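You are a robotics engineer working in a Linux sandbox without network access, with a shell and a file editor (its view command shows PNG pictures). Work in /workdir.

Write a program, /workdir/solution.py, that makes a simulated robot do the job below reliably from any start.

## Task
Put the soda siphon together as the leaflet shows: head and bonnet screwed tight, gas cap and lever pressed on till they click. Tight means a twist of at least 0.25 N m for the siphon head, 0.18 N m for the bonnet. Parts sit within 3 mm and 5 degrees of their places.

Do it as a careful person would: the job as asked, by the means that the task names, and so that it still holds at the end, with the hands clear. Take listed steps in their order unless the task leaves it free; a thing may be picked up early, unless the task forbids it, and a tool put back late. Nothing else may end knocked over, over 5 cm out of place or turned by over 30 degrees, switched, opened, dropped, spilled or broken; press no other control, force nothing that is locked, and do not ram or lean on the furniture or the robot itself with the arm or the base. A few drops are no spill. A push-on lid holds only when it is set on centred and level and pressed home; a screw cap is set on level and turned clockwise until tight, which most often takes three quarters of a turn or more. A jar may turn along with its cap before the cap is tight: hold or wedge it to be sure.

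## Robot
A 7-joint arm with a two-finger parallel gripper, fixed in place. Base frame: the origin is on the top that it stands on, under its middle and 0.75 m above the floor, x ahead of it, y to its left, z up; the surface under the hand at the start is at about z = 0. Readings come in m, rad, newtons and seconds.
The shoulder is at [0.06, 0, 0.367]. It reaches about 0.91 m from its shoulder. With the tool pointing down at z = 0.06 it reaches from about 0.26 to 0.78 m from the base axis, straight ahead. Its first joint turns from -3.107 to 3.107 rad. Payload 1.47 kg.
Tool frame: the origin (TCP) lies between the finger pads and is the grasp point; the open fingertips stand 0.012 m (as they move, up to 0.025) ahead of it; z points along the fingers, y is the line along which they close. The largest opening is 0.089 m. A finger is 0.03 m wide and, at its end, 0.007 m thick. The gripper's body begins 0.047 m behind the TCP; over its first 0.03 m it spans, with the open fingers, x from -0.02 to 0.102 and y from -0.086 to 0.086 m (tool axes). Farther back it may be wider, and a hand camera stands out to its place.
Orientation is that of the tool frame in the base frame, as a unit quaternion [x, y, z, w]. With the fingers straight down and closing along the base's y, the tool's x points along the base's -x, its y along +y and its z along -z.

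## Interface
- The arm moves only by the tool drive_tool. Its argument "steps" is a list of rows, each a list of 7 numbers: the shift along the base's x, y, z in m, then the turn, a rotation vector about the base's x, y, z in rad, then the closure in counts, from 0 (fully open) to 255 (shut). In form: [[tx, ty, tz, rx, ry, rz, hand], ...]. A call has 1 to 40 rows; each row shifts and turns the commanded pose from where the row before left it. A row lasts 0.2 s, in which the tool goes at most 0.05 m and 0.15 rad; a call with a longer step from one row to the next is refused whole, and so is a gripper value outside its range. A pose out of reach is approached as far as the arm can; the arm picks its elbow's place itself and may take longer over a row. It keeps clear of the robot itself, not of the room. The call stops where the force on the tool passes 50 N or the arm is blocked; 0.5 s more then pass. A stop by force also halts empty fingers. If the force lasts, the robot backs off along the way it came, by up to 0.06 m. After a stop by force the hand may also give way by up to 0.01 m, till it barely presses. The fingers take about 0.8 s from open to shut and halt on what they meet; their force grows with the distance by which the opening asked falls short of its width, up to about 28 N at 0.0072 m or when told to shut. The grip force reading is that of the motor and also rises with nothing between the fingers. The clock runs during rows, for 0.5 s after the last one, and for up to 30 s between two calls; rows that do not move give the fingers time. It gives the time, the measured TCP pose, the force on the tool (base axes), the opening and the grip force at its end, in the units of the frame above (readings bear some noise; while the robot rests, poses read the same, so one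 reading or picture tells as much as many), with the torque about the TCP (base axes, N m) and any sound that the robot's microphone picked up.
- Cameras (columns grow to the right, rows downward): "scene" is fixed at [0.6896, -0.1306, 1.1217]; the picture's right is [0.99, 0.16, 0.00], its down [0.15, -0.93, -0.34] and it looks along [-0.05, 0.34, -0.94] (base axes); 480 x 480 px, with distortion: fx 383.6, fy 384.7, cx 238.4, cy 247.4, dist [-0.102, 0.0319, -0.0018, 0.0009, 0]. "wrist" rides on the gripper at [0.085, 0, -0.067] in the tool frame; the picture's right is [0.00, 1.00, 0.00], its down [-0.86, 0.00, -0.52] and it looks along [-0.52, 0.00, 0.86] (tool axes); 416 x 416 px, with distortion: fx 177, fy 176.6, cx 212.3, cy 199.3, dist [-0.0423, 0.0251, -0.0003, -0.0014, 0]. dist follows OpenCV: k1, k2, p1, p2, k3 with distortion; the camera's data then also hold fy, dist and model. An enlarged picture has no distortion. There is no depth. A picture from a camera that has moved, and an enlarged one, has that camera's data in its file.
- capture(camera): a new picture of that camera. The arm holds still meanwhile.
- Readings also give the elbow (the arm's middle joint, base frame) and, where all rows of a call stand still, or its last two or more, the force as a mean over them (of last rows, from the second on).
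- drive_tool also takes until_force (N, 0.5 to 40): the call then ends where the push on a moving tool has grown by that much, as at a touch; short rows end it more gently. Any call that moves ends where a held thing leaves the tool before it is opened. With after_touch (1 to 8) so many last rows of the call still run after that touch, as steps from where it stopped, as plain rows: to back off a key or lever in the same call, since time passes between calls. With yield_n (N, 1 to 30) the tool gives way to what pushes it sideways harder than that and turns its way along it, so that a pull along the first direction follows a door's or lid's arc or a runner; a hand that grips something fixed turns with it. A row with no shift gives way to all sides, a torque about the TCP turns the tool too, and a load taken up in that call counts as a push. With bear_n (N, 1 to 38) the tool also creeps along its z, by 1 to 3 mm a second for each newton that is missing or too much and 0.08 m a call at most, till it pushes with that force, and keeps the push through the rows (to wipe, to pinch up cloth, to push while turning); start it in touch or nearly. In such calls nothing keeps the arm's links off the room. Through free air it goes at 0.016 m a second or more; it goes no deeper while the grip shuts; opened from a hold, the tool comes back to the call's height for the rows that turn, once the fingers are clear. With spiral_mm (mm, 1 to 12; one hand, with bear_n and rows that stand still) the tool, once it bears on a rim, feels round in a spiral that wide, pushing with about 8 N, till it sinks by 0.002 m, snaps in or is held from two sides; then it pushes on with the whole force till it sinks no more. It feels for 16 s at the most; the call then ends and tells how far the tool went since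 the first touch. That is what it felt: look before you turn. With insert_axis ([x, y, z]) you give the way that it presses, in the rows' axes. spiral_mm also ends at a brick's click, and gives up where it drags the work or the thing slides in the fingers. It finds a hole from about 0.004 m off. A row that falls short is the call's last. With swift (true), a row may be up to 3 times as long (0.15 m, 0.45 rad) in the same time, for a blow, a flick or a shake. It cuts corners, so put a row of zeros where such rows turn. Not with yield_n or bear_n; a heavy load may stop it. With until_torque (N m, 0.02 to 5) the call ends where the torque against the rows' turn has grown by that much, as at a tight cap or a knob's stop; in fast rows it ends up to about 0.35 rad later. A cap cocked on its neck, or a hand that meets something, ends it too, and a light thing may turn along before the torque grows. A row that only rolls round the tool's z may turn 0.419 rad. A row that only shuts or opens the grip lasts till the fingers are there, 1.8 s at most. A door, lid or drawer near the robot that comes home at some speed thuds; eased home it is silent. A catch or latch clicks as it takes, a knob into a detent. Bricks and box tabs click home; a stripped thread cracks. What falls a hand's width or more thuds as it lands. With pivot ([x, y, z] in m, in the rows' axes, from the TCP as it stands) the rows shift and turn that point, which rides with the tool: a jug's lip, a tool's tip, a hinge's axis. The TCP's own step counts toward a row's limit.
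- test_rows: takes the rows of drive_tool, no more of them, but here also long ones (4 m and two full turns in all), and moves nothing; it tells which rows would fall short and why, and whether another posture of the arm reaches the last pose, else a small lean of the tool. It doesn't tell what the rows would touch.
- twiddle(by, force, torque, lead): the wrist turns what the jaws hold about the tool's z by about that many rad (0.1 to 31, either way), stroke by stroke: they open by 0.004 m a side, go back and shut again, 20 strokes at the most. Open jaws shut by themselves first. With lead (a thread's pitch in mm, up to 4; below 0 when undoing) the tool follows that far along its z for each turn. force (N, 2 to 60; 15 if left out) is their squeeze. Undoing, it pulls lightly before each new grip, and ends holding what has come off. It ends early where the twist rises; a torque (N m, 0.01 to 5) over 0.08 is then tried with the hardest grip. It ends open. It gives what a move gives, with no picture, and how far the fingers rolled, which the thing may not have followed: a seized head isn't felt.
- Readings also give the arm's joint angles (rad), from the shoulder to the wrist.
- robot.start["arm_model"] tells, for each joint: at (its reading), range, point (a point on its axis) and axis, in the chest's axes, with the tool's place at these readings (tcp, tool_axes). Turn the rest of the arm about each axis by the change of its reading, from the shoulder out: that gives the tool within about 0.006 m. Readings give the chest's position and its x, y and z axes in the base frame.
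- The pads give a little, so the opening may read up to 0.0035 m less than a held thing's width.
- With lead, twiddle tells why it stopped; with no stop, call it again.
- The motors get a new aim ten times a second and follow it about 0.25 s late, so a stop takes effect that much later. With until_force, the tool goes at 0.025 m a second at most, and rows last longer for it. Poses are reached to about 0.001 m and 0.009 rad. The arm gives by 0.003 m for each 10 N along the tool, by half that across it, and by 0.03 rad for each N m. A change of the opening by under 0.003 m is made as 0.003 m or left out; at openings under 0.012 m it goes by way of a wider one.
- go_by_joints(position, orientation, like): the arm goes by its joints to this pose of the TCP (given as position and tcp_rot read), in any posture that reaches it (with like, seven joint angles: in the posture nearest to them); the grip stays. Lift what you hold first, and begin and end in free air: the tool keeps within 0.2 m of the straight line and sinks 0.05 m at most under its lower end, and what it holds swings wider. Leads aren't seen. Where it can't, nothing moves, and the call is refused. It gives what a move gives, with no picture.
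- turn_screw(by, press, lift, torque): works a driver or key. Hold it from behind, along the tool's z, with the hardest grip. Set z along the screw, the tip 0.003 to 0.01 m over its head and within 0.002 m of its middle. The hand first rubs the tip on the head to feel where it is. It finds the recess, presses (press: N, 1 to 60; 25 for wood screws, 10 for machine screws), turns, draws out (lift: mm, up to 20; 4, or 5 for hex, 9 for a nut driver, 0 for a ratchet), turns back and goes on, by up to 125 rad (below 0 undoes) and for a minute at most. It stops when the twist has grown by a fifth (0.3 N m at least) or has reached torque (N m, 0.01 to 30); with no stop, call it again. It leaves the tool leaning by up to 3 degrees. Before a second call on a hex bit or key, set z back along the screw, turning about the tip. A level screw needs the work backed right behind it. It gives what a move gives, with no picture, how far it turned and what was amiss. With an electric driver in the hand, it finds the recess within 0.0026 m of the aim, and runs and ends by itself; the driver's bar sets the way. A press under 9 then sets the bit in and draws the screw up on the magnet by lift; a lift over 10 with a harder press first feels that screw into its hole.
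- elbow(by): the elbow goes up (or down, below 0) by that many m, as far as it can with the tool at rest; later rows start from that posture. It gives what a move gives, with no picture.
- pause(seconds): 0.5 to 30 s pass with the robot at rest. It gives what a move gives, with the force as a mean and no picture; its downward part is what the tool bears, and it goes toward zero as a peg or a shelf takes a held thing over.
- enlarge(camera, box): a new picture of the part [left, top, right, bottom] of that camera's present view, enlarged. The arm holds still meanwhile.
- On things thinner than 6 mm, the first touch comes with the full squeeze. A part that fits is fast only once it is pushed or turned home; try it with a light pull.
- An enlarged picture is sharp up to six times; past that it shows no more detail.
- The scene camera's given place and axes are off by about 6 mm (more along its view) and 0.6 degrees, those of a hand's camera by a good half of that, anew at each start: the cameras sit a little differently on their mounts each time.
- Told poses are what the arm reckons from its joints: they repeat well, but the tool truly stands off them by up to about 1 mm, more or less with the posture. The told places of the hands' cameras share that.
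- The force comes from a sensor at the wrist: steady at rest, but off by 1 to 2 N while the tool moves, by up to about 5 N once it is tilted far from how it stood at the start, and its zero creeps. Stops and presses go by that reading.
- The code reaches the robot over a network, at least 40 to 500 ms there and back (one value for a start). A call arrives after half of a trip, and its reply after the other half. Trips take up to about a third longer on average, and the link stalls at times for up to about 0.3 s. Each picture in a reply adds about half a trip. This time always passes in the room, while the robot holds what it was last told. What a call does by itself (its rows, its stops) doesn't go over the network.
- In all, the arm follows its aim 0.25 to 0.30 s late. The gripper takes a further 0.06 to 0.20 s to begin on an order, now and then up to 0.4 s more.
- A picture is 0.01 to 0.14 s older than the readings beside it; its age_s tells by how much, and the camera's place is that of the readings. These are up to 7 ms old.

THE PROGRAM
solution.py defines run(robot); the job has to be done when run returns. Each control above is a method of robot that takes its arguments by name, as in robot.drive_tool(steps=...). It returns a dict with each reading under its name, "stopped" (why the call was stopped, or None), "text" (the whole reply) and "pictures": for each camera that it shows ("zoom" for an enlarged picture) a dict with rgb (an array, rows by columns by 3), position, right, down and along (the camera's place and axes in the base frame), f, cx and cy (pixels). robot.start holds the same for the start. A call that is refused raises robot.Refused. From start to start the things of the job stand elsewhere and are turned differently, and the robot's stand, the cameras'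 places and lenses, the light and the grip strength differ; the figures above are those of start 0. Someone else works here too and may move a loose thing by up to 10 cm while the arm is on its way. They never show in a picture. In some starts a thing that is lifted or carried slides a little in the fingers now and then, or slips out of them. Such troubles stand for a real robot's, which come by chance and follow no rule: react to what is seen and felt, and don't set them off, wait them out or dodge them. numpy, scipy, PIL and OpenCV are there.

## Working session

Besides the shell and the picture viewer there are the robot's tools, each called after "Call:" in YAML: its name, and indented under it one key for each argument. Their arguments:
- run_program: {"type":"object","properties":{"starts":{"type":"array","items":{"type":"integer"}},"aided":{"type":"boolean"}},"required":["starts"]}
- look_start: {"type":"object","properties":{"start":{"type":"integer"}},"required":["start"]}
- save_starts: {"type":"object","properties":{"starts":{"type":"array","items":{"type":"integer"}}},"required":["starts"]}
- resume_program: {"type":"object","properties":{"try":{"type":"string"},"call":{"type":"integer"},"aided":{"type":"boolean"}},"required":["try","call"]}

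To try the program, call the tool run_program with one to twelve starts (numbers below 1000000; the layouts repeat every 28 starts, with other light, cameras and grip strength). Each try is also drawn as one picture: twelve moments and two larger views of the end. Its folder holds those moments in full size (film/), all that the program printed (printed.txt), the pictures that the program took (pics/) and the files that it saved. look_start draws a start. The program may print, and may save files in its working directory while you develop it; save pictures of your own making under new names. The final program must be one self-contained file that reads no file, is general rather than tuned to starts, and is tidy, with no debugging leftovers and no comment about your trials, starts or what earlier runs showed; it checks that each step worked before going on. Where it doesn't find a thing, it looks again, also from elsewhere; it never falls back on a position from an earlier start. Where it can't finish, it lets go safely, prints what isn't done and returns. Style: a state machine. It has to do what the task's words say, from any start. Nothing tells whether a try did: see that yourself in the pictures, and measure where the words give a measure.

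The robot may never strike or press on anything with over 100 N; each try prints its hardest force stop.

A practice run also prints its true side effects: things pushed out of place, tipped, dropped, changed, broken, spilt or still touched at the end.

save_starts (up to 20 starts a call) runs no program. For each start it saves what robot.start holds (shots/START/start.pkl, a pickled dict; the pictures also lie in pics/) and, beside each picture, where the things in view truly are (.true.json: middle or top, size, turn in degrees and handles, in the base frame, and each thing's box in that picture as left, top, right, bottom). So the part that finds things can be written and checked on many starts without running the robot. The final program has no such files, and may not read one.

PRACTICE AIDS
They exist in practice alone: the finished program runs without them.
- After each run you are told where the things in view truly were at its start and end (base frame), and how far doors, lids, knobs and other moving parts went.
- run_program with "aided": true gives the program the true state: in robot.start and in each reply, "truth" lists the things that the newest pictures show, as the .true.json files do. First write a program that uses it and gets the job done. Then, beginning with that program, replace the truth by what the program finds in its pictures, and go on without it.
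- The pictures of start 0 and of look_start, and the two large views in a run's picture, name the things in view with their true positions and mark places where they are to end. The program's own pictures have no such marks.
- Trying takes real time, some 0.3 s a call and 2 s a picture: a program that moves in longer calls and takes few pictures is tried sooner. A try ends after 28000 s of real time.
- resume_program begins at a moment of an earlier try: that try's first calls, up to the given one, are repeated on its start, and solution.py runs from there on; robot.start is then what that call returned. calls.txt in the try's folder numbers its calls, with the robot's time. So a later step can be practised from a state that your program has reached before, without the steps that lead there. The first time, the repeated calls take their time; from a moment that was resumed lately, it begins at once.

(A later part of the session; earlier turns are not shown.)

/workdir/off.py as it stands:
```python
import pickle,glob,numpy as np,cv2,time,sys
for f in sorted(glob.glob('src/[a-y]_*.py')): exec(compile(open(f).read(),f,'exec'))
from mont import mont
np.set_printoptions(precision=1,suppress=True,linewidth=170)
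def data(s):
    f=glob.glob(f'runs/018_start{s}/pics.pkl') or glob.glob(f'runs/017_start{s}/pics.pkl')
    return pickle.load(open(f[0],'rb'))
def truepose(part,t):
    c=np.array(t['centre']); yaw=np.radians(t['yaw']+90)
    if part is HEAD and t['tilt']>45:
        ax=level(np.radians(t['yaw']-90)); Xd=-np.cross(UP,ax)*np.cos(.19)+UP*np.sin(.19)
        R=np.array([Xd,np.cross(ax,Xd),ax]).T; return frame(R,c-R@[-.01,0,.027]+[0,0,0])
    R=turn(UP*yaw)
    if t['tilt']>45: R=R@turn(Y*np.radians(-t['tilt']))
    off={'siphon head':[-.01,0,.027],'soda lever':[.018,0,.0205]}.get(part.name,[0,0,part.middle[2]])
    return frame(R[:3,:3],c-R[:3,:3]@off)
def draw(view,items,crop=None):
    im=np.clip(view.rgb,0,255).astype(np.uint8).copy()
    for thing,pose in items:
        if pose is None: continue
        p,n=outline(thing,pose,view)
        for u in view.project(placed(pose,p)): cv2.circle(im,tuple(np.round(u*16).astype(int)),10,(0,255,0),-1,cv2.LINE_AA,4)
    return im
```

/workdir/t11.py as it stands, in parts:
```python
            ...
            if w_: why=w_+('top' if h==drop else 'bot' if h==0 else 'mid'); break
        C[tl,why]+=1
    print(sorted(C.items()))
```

```bash
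cd /workdir && sed -i "s/        C\[tl,why\]+=1/        C[tl,why]+=1\n        if len(sys.argv)==2: print(tl,why,'z',np.round(tool[:3,2]*100),'x',np.round(tool[:3,0]*100),'top',round(top[2,3],3),'jtop',None if (j:=ch.solve(top)) is None else np.round(j*100),'jbot',None if (j:=ch.solve(tool)) is None else np.round(j*100))/" t11.py && python3 t11.py 18:eal; time python3 t10.py 3 14
```

```text
18:eal [181. -38.   0.] [456.  -38.7 170. ]
45 noiktop z [-69.  17. -71.] x [-69.  17.  71.] top 0.093 jtop None jbot None
45 noiktop z [-62.  34. -71.] x [-62.  34.  71.] top 0.177 jtop None jbot None
45 noiktop z [-71.  -1. -71.] x [-71.  -1.  71.] top 0.093 jtop None jbot None
45 noiktop z [-51.  49. -71.] x [-51.  49.  71.] top 0.186 jtop None jbot None
60 noikmid z [-74. -45. -50.] x [-43. -26.  87.] top 0.517 jtop [ 30. -40.   0. 207. -33. 248. 275.] jbot None
60 noiktop z [-45.  74. -50.] x [-26.  43.  87.] top 0.191 jtop None jbot None
60 noiktop z [-62.  60. -50.] x [-36.  35.  87.] top 0.183 jtop None jbot None
60 noiktop z [-83. -24. -50.] x [-48. -14.  87.] top 0.09 jtop None jbot None
60 noiktop z [-87.  -2. -50.] x [-50.  -1.  87.] top 0.09 jtop None jbot None
60 noiktop z [-76.  42. -50.] x [-44.  24.  87.] top 0.163 jtop None jbot None
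60 noiktop z [-84.  21. -50.] x [-49.  12.  87.] top 0.09 jtop None jbot None
45 noiktop z [-68. -19. -71.] x [-68. -19.  71.] top 0.093 jtop None jbot None
45 noikmid z [-61. -36. -71.] x [-61. -36.  71.] top 0.528 jtop [ 25. -55.   0. 203. -30. 240. 271.] jbot None
45 noikmid z [-49. -51. -71.] x [-49. -51.  71.] top 0.541 jtop [ 44. -61.   0. 204. -39. 242. 258.] jbot None
30 q4top z [-49.  12. -87.] x [ 84. -21. -50.] top 0.178 jtop [-28. -48.   0. 295.  -2. 119.  -2.] jbot [-29.  30.  -0. 293.  -5.  44.   1.]
30 q4top z [-44.  24. -87.] x [ 76. -42. -50.] top 0.185 jtop [-40. -51.  -0. 295.   6. 122.   7.] jbot [-36.  30.   0. 293.  18.  44.  -3.]
30 q4top z [-50.  -1. -87.] x [ 87.   2. -50.] top 0.094 jtop [-18.  -7.   0. 299. -14.  74.  -6.] jbot [-22.  30.  -0. 293. -28.  44.   5.]
30 q4top z [-36.  35. -87.] x [ 62. -60. -50.] top 0.192 jtop [-52. -56.  -0. 296.  13. 125.  18.] jbot [-42.  30.   0. 293.  41.  44.  -7.]
30 q4mid z [-48. -14. -87.] x [ 83.  24. -50.] top 0.526 jtop [  2. -69.   0. 204. -17. 229. -34.] jbot [-15.  30.  -0. 294. -52.  44.   9.]
30 q4mid z [-43. -26. -87.] x [ 74.  45. -50.] top 0.53 jtop [ 16. -72.   0. 205. -24. 228. -49.] jbot [ -9.  30.  -0. 295. -76.  44.  14.]
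30 q4mid z [-43. -26. -87.] x [-74. -45.  50.] top 0.533 jtop [ 16. -72.   0. 204. -25. 229. 265.] jbot None
[((30, 'q4mid'), 3), ((30, 'q4top'), 4), ((45, 'noikmid'), 2), ((45, 'noiktop'), 5), ((60, 'noikmid'), 1), ((60, 'noiktop'), 6)]
3: |head 11>11L 35>60S 0>0 4s |ever 30>30S 0>0 1s
14: early valve pin False 2s |tube 30>30 0s |head 24>75S 0>0 1s |ever 30>30S 0>0 1s
real	0m29.640s
user	0m28.371s
sys	0m1.414s
```

```bash
cd /workdir && ls && wc -l src/*.py && cat build.sh
```

```text
__pycache__
build.sh
c1.py
c2.py
c3.py
c4.py
e1.py
e10.py
e11.py
e12.py
e13.py
e14.py
e15.py
e2.py
e3.py
e4.py
e5.py
e6.py
e7.py
e8.py
e9.py
g1.py
g2.py
geo.py
mont.py
off.py
pics
pm.py
runs
shots
solution.py
src
start0
t1.py
t10.py
t10.sh
t11.py
t12.py
t2.py
t3.py
t4.py
t5.py
t6.py
t7.py
t7.sh
t8.py
t9.py
v
xlib.py
  224 src/a_base.py
  288 src/b_sight.py
  174 src/c_table.py
  323 src/d_arm.py
  154 src/e_plan.py
  433 src/f_job.py
  101 src/z_dev.py
 1697 total
#!/bin/bash
# ./build.sh [dev]
cd /workdir; if [ "$1" = dev ]; then cat src/[a-z]_*.py > solution.py; else cat src/[a-y]_*.py > solution.py; fi
python3 -m py_compile solution.py && wc -l solution.py
```

```bash
cd /workdir && cat src/a_base.py src/b_sight.py
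```

```text
"""Puts the soda siphon together as its leaflet shows.

The hand camera finds every part by its colour and outline. A part that lies, or stands where
the hand cannot come straight down on it, is first stood on a free spot of the table. Each part
is then set in its place by touch, screwed or pressed home, and checked by sight.
Lengths are in metres, except in the shape tables, which are in millimetres.
"""
from dataclasses import dataclass
from enum import Enum, auto
from functools import lru_cache
from itertools import product
from operator import itemgetter

import cv2
import numpy as np
from scipy.ndimage import maximum_filter
from scipy.optimize import least_squares
from scipy.spatial.transform import Rotation

MM = 0.001
X, Y, UP = np.eye(3)
first = itemgetter(0)


class Setback(Exception):
    """A step did not work out; the state machine recovers and goes on with `then`, if given."""

    def __init__(self, reason, then=None):
        super().__init__(reason)
        self.then = then


# ----------------------------------------------------------------------------- poses

def frame(rotation=np.eye(3), position=(0, 0, 0)):
    pose = np.eye(4)
    pose[:3, :3], pose[:3, 3] = rotation, position
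    return pose


def shift(vector):
    return frame(position=vector)


def turn(rotation_vector):
    return frame(Rotation.from_rotvec(rotation_vector).as_matrix())


def inverse(pose):
    return frame(pose[:3, :3].T, -pose[:3, :3].T @ pose[:3, 3])


def placed(pose, points):
    return points @ pose[:3, :3].T + pose[:3, 3]


def raised(pose, height):
    return shift(UP * height) @ pose


def at_height(pose, height):
    return raised(pose, height - pose[2, 3])


def about(centre, motion):
    return shift(centre) @ motion @ shift(-centre)


def turn_between(start, end):
    return Rotation.from_matrix(end[:3, :3] @ start[:3, :3].T).as_rotvec()


def wrapped(angle):
    return (angle + np.pi) % (2 * np.pi) - np.pi


def heading(vector):
    return np.arctan2(vector[1], vector[0])


def level(angle):
    return np.array([np.cos(angle), np.sin(angle), 0.0])


def lean(pose):
    """Angle between the pose's z axis and the vertical."""
    return np.arccos(np.clip(pose[2, 2], -1, 1))


def flat_distance(a, b):
    return np.hypot(a[0] - b[0], a[1] - b[1])


def looking(position, direction, tilt=0.0):
    """Tool pointing down, its camera looking along the heading `direction`."""
    return shift(position) @ turn(UP * direction) @ turn(Y * (np.pi - tilt))


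# ----------------------------------------------------------------------------- shapes
# A shape is a list of convex pieces; a piece is a pair of end faces with matching corners.

def rod(start, end, radius, end_radius=None, sides=32):
    start, end = np.array(start, float), np.array(end, float)
    axis = (end - start) / np.linalg.norm(end - start)
    angles = np.arange(sides)[:, None] * 2 * np.pi / sides
    circle = np.cos(angles) * np.cross(Y, axis) + np.sin(angles) * Y
    return np.array([start + radius * circle, end + (end_radius or radius) * circle]) * MM


def drum(low, high, radius, top_radius=None, x=0, y=0, sides=32):
    return rod((x, y, low), (x, y, high), radius, top_radius, sides)


def box(xs, ys, zs):
    corners = [(xs[0], ys[0]), (xs[1], ys[0]), (xs[1], ys[1]), (xs[0], ys[1])]
    return np.array([[(x, y, z) for x, y in corners] for z in zs]) * MM


def skin(piece, spacing):
    """Points spread over the surface of a piece."""
    def spread(a, b):
        return np.linspace(a, b, int(np.linalg.norm(b - a, axis=-1).max() / spacing) + 2)

    rims = np.concatenate(spread(piece, np.roll(piece, 1, axis=1))[:-1], axis=1)
    faces = spread(rims, rims.mean(axis=1, keepdims=True))
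    points = np.concatenate([spread(*rims).reshape(-1, 3), faces.reshape(-1, 3)])
    return points[np.unique(np.round(points / spacing * 1.5), axis=0, return_index=True)[1]]


@dataclass
class Hold:
    """Section of a part that the fingers can take: round, or flat if `facings` are given."""
    low: float
    high: float
    radius: float
    x: float = 0.0
    facings: tuple = ()     # turns about the axis from a grip that shuts along the part's y


@dataclass(eq=False)
class Thing:
    """Shape with its z along the axis and its origin in the middle of the underside."""
    name: str
    colours: tuple
    pieces: list
    rings: tuple = ()       # circular edges (height, radius, +1 if seen from above else -1)
    rests: tuple = (-UP,)   # directions that can point down when it lies still
    holds: tuple = ()
    grip: float = 0.0       # height of the fingertips in a straight grip from above
    squeeze: float = 8.0    # by how much less than its width the fingers are asked to open
    round: bool = True

    def __post_init__(self):
        self.corners = np.concatenate([piece.reshape(-1, 3) for piece in self.pieces])
        low, high = self.corners.min(axis=0), self.corners.max(axis=0)
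        self.middle = (low + high) / 2
        self.size = np.linalg.norm(self.corners - self.middle, axis=1).max()
        self.girth = max((hold.radius for hold in self.holds if not hold.facings), default=0)
        self.surface = np.concatenate([skin(piece, 4 * MM) for piece in self.pieces])

    def resting(self, down, yaw, spot):
        """Pose in which it rests, `down` pointing down, with its middle over `spot`."""
        down = np.array(down) / np.linalg.norm(down)
        axis = np.cross(down, -UP) if abs(down[2]) < 1 else X
        pose = turn(UP * yaw) @ turn(axis / np.linalg.norm(axis) * np.arccos(-down[2]))
        middle = placed(pose, self.middle)
        return shift(spot - np.array([*middle[:2], self.foot(pose)])) @ pose

    def foot(self, pose):
        return placed(pose, self.corners)[:, 2].min()


RISER = Thing(
    "riser tube", ("grey",),
    [drum(0, 150, 4), drum(150, 153, 13), drum(153, 163.5, 6), drum(163.5, 166, 6, 4)],
    rings=((166, 2.8, 1), (153, 13, 1)), rests=((1, 0, -0.06),),
    holds=(Hold(153, 164, 6), Hold(95, 150, 4)), grip=155)
SEAL = Thing(
    "neck seal", ("grey", "black"), [drum(0, 8, 13)], rings=((8, 6.7, 1),),
    holds=(Hold(0, 8, 13),), grip=1.8, squeeze=2.2)
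HEAD = Thing(
    "siphon head", ("red", "brass"),
    [drum(0, 29, 21.8), drum(29, 33, 21), drum(33, 36, 13.6), drum(36, 54, 10.8),
     box((15, 45), (-6.2, 6.2), (18.2, 24.8)), drum(24.8, 36.5, 4.6, x=38),
     rod((-15, 0, 26), (-47.3, 0, 28.8), 5), rod((-47.3, 0, 28.8), (-59.3, 0, 12.5), 5)],
    rings=((54, 10.8, 1),), rests=(-UP, (-0.19, 1, 0), (-0.19, -1, 0)),
    holds=(Hold(0, 29, 21.8), Hold(36, 54, 10.8)), grip=12, round=False)
SPRING = Thing(
    "valve spring", ("grey",), [drum(0, 22, 5.9)], rings=((21.5, 4.2, 1),), rests=(-UP, X),
    holds=(Hold(0, 22, 5.8),), grip=14, squeeze=2.6)
PIN = Thing(
    "valve pin", ("brass",),
    [drum(0, 14, 2.9), drum(14, 22, 8), drum(22, 39, 3.5), drum(39, 42, 3.5, 1.8)],
    rings=((42, 1.8, 1),), rests=(-UP, X), holds=(Hold(22, 39, 3.4), Hold(14, 22, 8)), grip=25)
BONNET = Thing(
    "bonnet", ("grey", "black"), [drum(0, 27, 15.1)],
    rings=((27, 4.3, 1), (27, 15.1, 1), (0, 11, -1)), rests=(-UP, X, UP),
    holds=(Hold(0, 27, 15.4),), grip=9)
CAP = Thing(
    "gas cap", ("blue",), [drum(0, 14, 9), drum(14, 15, 9, 8)], rings=((0, 5, -1),),
    rests=(-UP, X, UP), holds=(Hold(0, 15, 9),), grip=9)
LEVER = Thing(
    "soda lever", ("blue",),
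    [drum(0, 12.6, 19.4), box((-16.5, -7.7), (-8, 8), (12.6, 33)),
     box((-16.8, 12.3), (-4.9, 4.9), (27, 31)),
     placed(shift((0.0123, 0, 0.029)) @ turn(Y * -0.22), box((0, 43), (-6.4, 6.4), (-2, 2)))],
    rests=(-UP, (0.2, 1, 0.25), (0.2, -1, 0.25)),
    holds=(Hold(0, 12.6, 19.4), Hold(30, 37, 6.4, 32, (0, 180)),
           Hold(30, 41, 35.6, 19, (90, 270))), grip=2.5, round=False)
PARTS = (RISER, SEAL, HEAD, SPRING, PIN, BONNET, CAP, LEVER)

BORE = Thing("bore", ("black",), [drum(0, 0.01, 9.2)])
HOLDER = Thing("holder", (), [drum(5, 26, 72, sides=6)])
POST = Thing("post", (), [drum(14, 168, 14, x=-55, y=15)])
BOTTLE = Thing(
    "bottle", ("brown", "red"),
    [box((-75, 75), (-75, 75), (0, 5)), *HOLDER.pieces, drum(26, 35, 49, sides=6),
     drum(35, 140, 40), drum(140, 152, 33), drum(152, 171, 15)])
BOARD = Thing(
    "peg board", ("brown",),
    [box((-85, 85), (-45, 45), (0, 14)), *POST.pieces, drum(14, 24, 3.5), drum(14, 31, 10, x=52)])
SIPHON = Thing("finished siphon", (), [drum(0, 245, 65)])
STAND = Thing(
    "robot's stand", (), [box((-160, 128), (-140, 230), (0, 102)), drum(102, 450, 68, x=60)])


# ----------------------------------------------------------------------------- sight

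def ramp(value, low, high):
    return np.clip((value - low) / (high - low), 0, 1)


def tint_of(rgb):
    """Log red/green and blue/green ratios, which shadows hardly change."""
    logs = np.log(rgb + 6)
    return logs[..., [0, 2]] - logs[..., [1]]


class Eye:
    """What is learnt about the hand camera: the table's tint in it and its mounting error."""

    def __init__(self):
        self.table_tint = None
        self.mount_error = np.zeros(6)

    def learn_tint(self, views):
        tints = np.concatenate([tint_of(view.rgb[::4, ::4]).reshape(-1, 2) for view in views])
        wooden = (tints[:, 1] < -0.18) & (tints[:, 0] < -tints[:, 1])
        self.table_tint = np.median(tints[wooden] if wooden.any() else tints, axis=0)


class View:
    """One undistorted picture of the hand camera."""

    def __init__(self, picture, eye):
        self.rgb = cv2.GaussianBlur(picture["rgb"].astype(np.float32), (0, 0), 0.8)
        axes = np.array([picture["right"], picture["down"], picture["along"]]).T
        self.told = frame(Rotation.from_matrix(axes).as_matrix(), picture["position"])
        self.focal, self.centre = picture["f"], np.array([picture["cx"], picture["cy"]])
        self.width, self.eye, self.classes = self.rgb.shape[1], eye, None

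    @property
    def pose(self):
        return self.told @ shift(self.eye.mount_error[:3]) @ turn(self.eye.mount_error[3:])

    def pixels(self, local):
        return local[..., :2] / np.maximum(local[..., 2:], MM) * self.focal + self.centre

    def project(self, points):
        return self.pixels(placed(inverse(self.pose), points))

    def shows(self, pixels, border=0):
        return ((pixels >= border) & (pixels <= self.width - 1 - border)).all(axis=-1)

    def colour(self, names):
        """How well each pixel matches any of the named colours, from 0 to 1."""
        if self.classes is None:
            tint = tint_of(self.rgb) - self.eye.table_tint
            warm, rosy = tint @ (0.49, -0.87), tint @ (0.87, 0.49)
            red, blue = ramp(rosy, 0.26, 0.40), ramp(warm, -0.45, -0.60)
            brown = ramp(rosy, 0.03, 0.08) * (1 - red)
            brass = ramp(rosy, -0.04, -0.12) * ramp(warm, 0.08, 0.25)
            grey = ramp(warm, -0.05, -0.17) * (1 - blue) * ramp(rosy, 0.10, 0.05)
            table = ramp(np.abs(rosy), 0.08, 0.05) * ramp(warm, -0.12, -0.06)
            shade = self.rgb.mean(axis=2)
            self.classes = dict(red=red, blue=blue, brown=brown, brass=brass, grey=grey,
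                                table=table, black=ramp(shade / np.median(shade), 0.55, 0.35))
        return np.minimum(sum(self.classes[name] for name in names), 1).astype(np.float32)


def sample(image, pixels):
    pixels = pixels.astype(np.float32)
    return cv2.remap(image, pixels[..., 0], pixels[..., 1], cv2.INTER_LINEAR,
                     borderMode=cv2.BORDER_REPLICATE)


def mosaic(views, colours, points):
    """A colour's strength at a grid of points in each view; NaN where a view misses them."""
    layers = []
    for view in views:
        pixels = view.project(points)
        layers.append(np.where(view.shows(pixels), sample(view.colour(colours), pixels), np.nan))
    return np.array(layers)


def mean_seen(layers):
    return np.nansum(layers, axis=0) / np.maximum(np.isfinite(layers).sum(axis=0), 1)


def ground_grid(centre, reach, step, height):
    offsets = np.arange(-reach, reach + step / 2, step)
    xs, ys = np.meshgrid(centre[0] + offsets, centre[1] + offsets, indexing="ij")
    return np.dstack([xs, ys, np.full_like(xs, height)])


def ring_mean(image, inner, outer):
    """Mean over a ring round every cell; the radii are in cells."""
    offsets = np.arange(-int(outer) - 1, int(outer) + 2)
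    radii = np.hypot(*np.meshgrid(offsets, offsets))
    kernel = ((radii >= inner) & (radii <= outer)).astype(float)
    return cv2.filter2D(image, -1, kernel / kernel.sum())


def peaks(score, points, least, apart):
    """Points at the score's local maxima, the best first."""
    cells = np.argwhere((score == maximum_filter(score, apart)) & (score > least))
    return [points[i, j] for i, j in sorted(cells, key=lambda cell: -score[tuple(cell)])]


def filled(polygons, size):
    mask = np.zeros((size, size), np.uint8)
    for polygon in polygons:
        corners = cv2.convexHull(np.round(polygon.reshape(-1, 2) * 16).astype(np.int32))
        cv2.fillConvexPoly(mask, corners, 1, shift=4)
    return mask


def template(mask):
    """Filter that responds to a patch of this shape with nothing round it."""
    band = cv2.dilate(mask, np.ones((7, 7), np.uint8)) - mask
    return mask / mask.sum() - 0.8 * band / band.sum()


def distinct(options, count):
    """The best of (score, pose) options that are turned well apart from each other."""
    chosen = []
    for score, pose in sorted(options, key=first, reverse=True):
        if all(np.linalg.norm(turn_between(pose, other)) > 0.6 for _, other in chosen):
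            chosen.append((score, pose))
    return chosen[:count]


def outline(thing, pose, view):
    """Visible edge points of a thing, in its own frame, with their normals in the picture."""
    to_camera = inverse(view.pose) @ pose
    polygons = [view.pixels(placed(to_camera, piece.reshape(-1, 3))) for piece in thing.pieces]
    loops = []
    for piece, polygon in zip(thing.pieces, polygons):
        hull = cv2.convexHull(polygon.astype(np.float32), returnPoints=False).ravel()
        loops.append((piece.reshape(-1, 3)[hull], polygons))
    for height, radius, side in thing.rings:
        if side * (inverse(to_camera)[2, 3] - height * MM) > 0:
            nearer = [polygon for piece, polygon in zip(thing.pieces, polygons)
                      if (side * (piece[..., 2] - height * MM)).min() > -MM / 10]
            loops.append((drum(height, height + 1, radius)[0], nearer))
    points, normals = [], []
    for loop, covering in loops:
        loop = np.vstack([loop, loop[:1]])
        pixels = view.pixels(placed(to_camera, loop))
        sides = np.diff(pixels, axis=0)
        lengths = np.linalg.norm(sides, axis=1) + 1e-9
        ends = np.cumsum(lengths)
        marks = np.arange(0.5, ends[-1], np.clip(ends[-1] / 40, 2, 6))
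        side = np.searchsorted(ends, marks)
        back = ((ends[side] - marks) / lengths[side])[:, None]
        normal = sides[side, ::-1] * (1, -1) / lengths[side, None]
        beside = pixels[side + 1] - sides[side] * back + 2.5 * normal
        keep = view.shows(beside, 4)
        columns, rows = np.round(beside[keep]).astype(int).T
        keep[keep] = filled(covering, view.width)[rows, columns] == 0
        points.append((loop[side + 1] * (1 - back) + loop[side] * back)[keep])
        normals.append(normal[keep])
    return np.concatenate(points), np.concatenate(normals)


def nearest_edges(view, pixels, normals, reach):
    """Offset along each normal to the clearest edge within reach, and that edge's contrast."""
    steps = np.arange(-np.ceil(reach) - 1.5, np.ceil(reach) + 1.6, 0.5)
    profile = sample(view.rgb, pixels[:, None] + normals[:, None] * steps[:, None])
    ahead, behind = profile[:, 4:], profile[:, :-4]
    shade = ahead.sum(axis=2, keepdims=True) + behind.sum(axis=2, keepdims=True) + 150
    change = (ahead - behind) * 6 / shade
    tone = (ahead + behind + 50) * 3 / shade
    brightening = change.mean(axis=2, keepdims=True)
    contrast = np.sqrt(((change - tone * brightening) ** 2).sum(axis=2)
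                       + 0.2 * brightening[..., 0] ** 2)
    steps = steps[2:-2]
    best = (contrast * np.exp(-0.5 * (steps / reach) ** 2))[:, 1:-1].argmax(axis=1) + 1
    before, peak, after = (contrast[np.arange(len(best)), best + i] for i in (-1, 0, 1))
    nudge = (after - before) / np.maximum(2 * (2 * peak - before - after), 1e-6)
    return steps[best] + 0.5 * np.clip(nudge, -1, 1), peak


def fit(thing, guess, views, doubt, reach=2 * MM, above=-1.0, axes=np.eye(3), centre=None):
    """Moves the thing's outline onto the edges in the views.

    `doubt` is the guess's uncertainty in three shifts along `axes` and three turns about
    `centre`; edges lower than `above` are taken as hidden. Returns the pose and the share of
    the outline that lies on edges.
    """
    centre = placed(guess, thing.middle) if centre is None else centre
    prior, change, pose, support = 1 / np.square(doubt), np.zeros(6), guess, 0.0
    for search in reach * np.array([1, 1, 0.7, 0.5, 0.3, 0.1, 0.1]):
        rows, misses, weights, matched = [], [], [], []
        for view in views:
            points, normals = outline(thing, pose, view)
            points = placed(pose, points)
            points, normals = points[points[:, 2] > above], normals[points[:, 2] > above]
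            if len(points) < 8:
                continue
            local = placed(inverse(view.pose), points)
            pixel_size = local[:, 2].mean() / view.focal
            noise = np.hypot(0.3 * MM, 0.6 * pixel_size)
            offsets, contrast = nearest_edges(view, view.pixels(local), normals,
                                              max(search, 2.5 * noise) / pixel_size)
            miss = offsets * pixel_size
            pull = np.c_[normals, -(normals * local[:, :2]).sum(axis=1) / local[:, 2]]
            pull = pull @ view.pose[:3, :3].T
            rows.append(np.c_[pull @ axes, np.cross(points - centre, pull) @ axes])
            misses.append(miss)
            trust = ramp(contrast, 0.015, 0.06) / (1 + (miss / max(search / 2, noise)) ** 2)
            weights.append(trust * 25 / len(points) / noise ** 2)
            matched.append(np.mean((np.abs(miss) < 1.5 * noise) * ramp(contrast, 0.015, 0.04)))
        if not rows:
            return guess, 0.0
        rows, misses, weights = map(np.concatenate, (rows, misses, weights))
        change += np.linalg.solve(rows.T @ (rows * weights[:, None]) + np.diag(prior),
                                  rows.T @ (weights * misses) - prior * change)
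        pose = shift(axes @ change[:3]) @ about(centre, turn(axes @ change[3:])) @ guess
        support = np.mean(matched)
    return pose, support


def guesses(thing, down, views, spot, radius):
    """Poses resting on one side near `spot`, by how well its colour fills their silhouettes."""
    cell = min(thing.size / 12, 3 * MM)
    shifts = ground_grid((0, 0), radius, cell, 0)
    yaws = [0] if thing.round and abs(down[2]) == 1 else np.arange(24) * np.pi / 12
    poses = [thing.resting(down, yaw, spot) for yaw in yaws]
    half = int(1.5 * (thing.size + radius) / cell) + 6
    scores = np.zeros((len(poses), *shifts.shape[:2]))
    for view in views:
        camera = inverse(view.pose)
        scale = placed(camera, spot)[2] / view.focal / cell
        origin = view.project(spot) * scale - half
        colour = cv2.GaussianBlur(view.colour(thing.colours), (0, 0), 0.5 / scale)
        window = cv2.warpAffine(colour, np.c_[np.eye(2) * scale, -origin], (2 * half, 2 * half))
        moves = (view.project(spot + shifts) - view.project(spot)) * scale
        for score, pose in zip(scores, poses):
            polygons = [view.pixels(placed(camera @ pose, piece)).reshape(-1, 2) * scale - origin
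                        for piece in thing.pieces]
            corner = np.floor(np.concatenate(polygons).min(axis=0)) - 4
            size = int((np.concatenate(polygons) - corner).max()) + 5
            inside = filled([polygon - corner for polygon in polygons], size)
            match = cv2.filter2D(window, -1, template(inside), anchor=(0, 0),
                                 borderType=cv2.BORDER_CONSTANT)
            score += sample(match, corner + moves) / len(views)
    found = [(score.max(), shift(shifts.reshape(-1, 3)[score.argmax()]) @ pose)
             for score, pose in zip(scores, poses)]
    return distinct(found, 2)


def recognise(thing, views, spot, radius):
    """A score from 0 to 1 and the pose of the thing near `spot`, on a surface of that height."""
    views = [view for view in views if view.shows(view.project(spot), 12)]
    sightings = [(0.0, None)]
    for down in thing.rests if views else ():
        for likeness, guess in guesses(thing, down, views, spot, radius):
            if likeness > 0.15:
                tilt = 0.01 if abs(down[2]) == 1 else 0.06
                pose, support = fit(thing, guess, views, (5 * MM, 5 * MM, MM, tilt, tilt, 0.2),
                                    reach=np.clip(thing.size / 8, 2 * MM, 6 * MM))
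                usual = 1.0 if down[2] == -1 or thing is HEAD else 0.85
                sightings.append((usual * np.sqrt(likeness) * support,
                                  raised(pose, spot[2] - thing.foot(pose))))
    return max(sightings, key=first)


def calibrate(eye, views, spot):
    """Finds the bottle's bore in each view and, from how they agree, the camera's mounting.

    Returns the middle of the bore, or None if the views do not agree on one.
    """
    sightings = []
    for view in views:
        likeness, guess = guesses(BORE, -UP, [view], spot, 0.025)[0]
        if likeness > 0.4:
            pose, _ = fit(BORE, guess, [view], (3 * MM, 3 * MM, 1e-5, 1e-5, 1e-5, 1e-5), MM)
            sightings.append((view, view.project(pose[:3, 3])))
    if len(sightings) < 0.7 * len(views):
        return None

    def misses(unknowns):
        eye.mount_error = unknowns[:6] * np.repeat([2.5 * MM, 0.005], 3)
        bore = spot + unknowns[6:] * (0.02, 0.02, 0.5 * MM)
        off = [(view.project(bore) - pixel) * np.linalg.norm(view.told[:3, 3] - bore) / view.focal
               for view, pixel in sightings]
        return np.r_[np.ravel(off) / (0.2 * MM), unknowns]

    solution = least_squares(misses, np.zeros(9), loss="soft_l1", f_scale=2).x
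    agreed = np.median(np.abs(misses(solution)[:-9])) < 3
    return spot + solution[6:] * (0.02, 0.02, 0) if agreed else None
```

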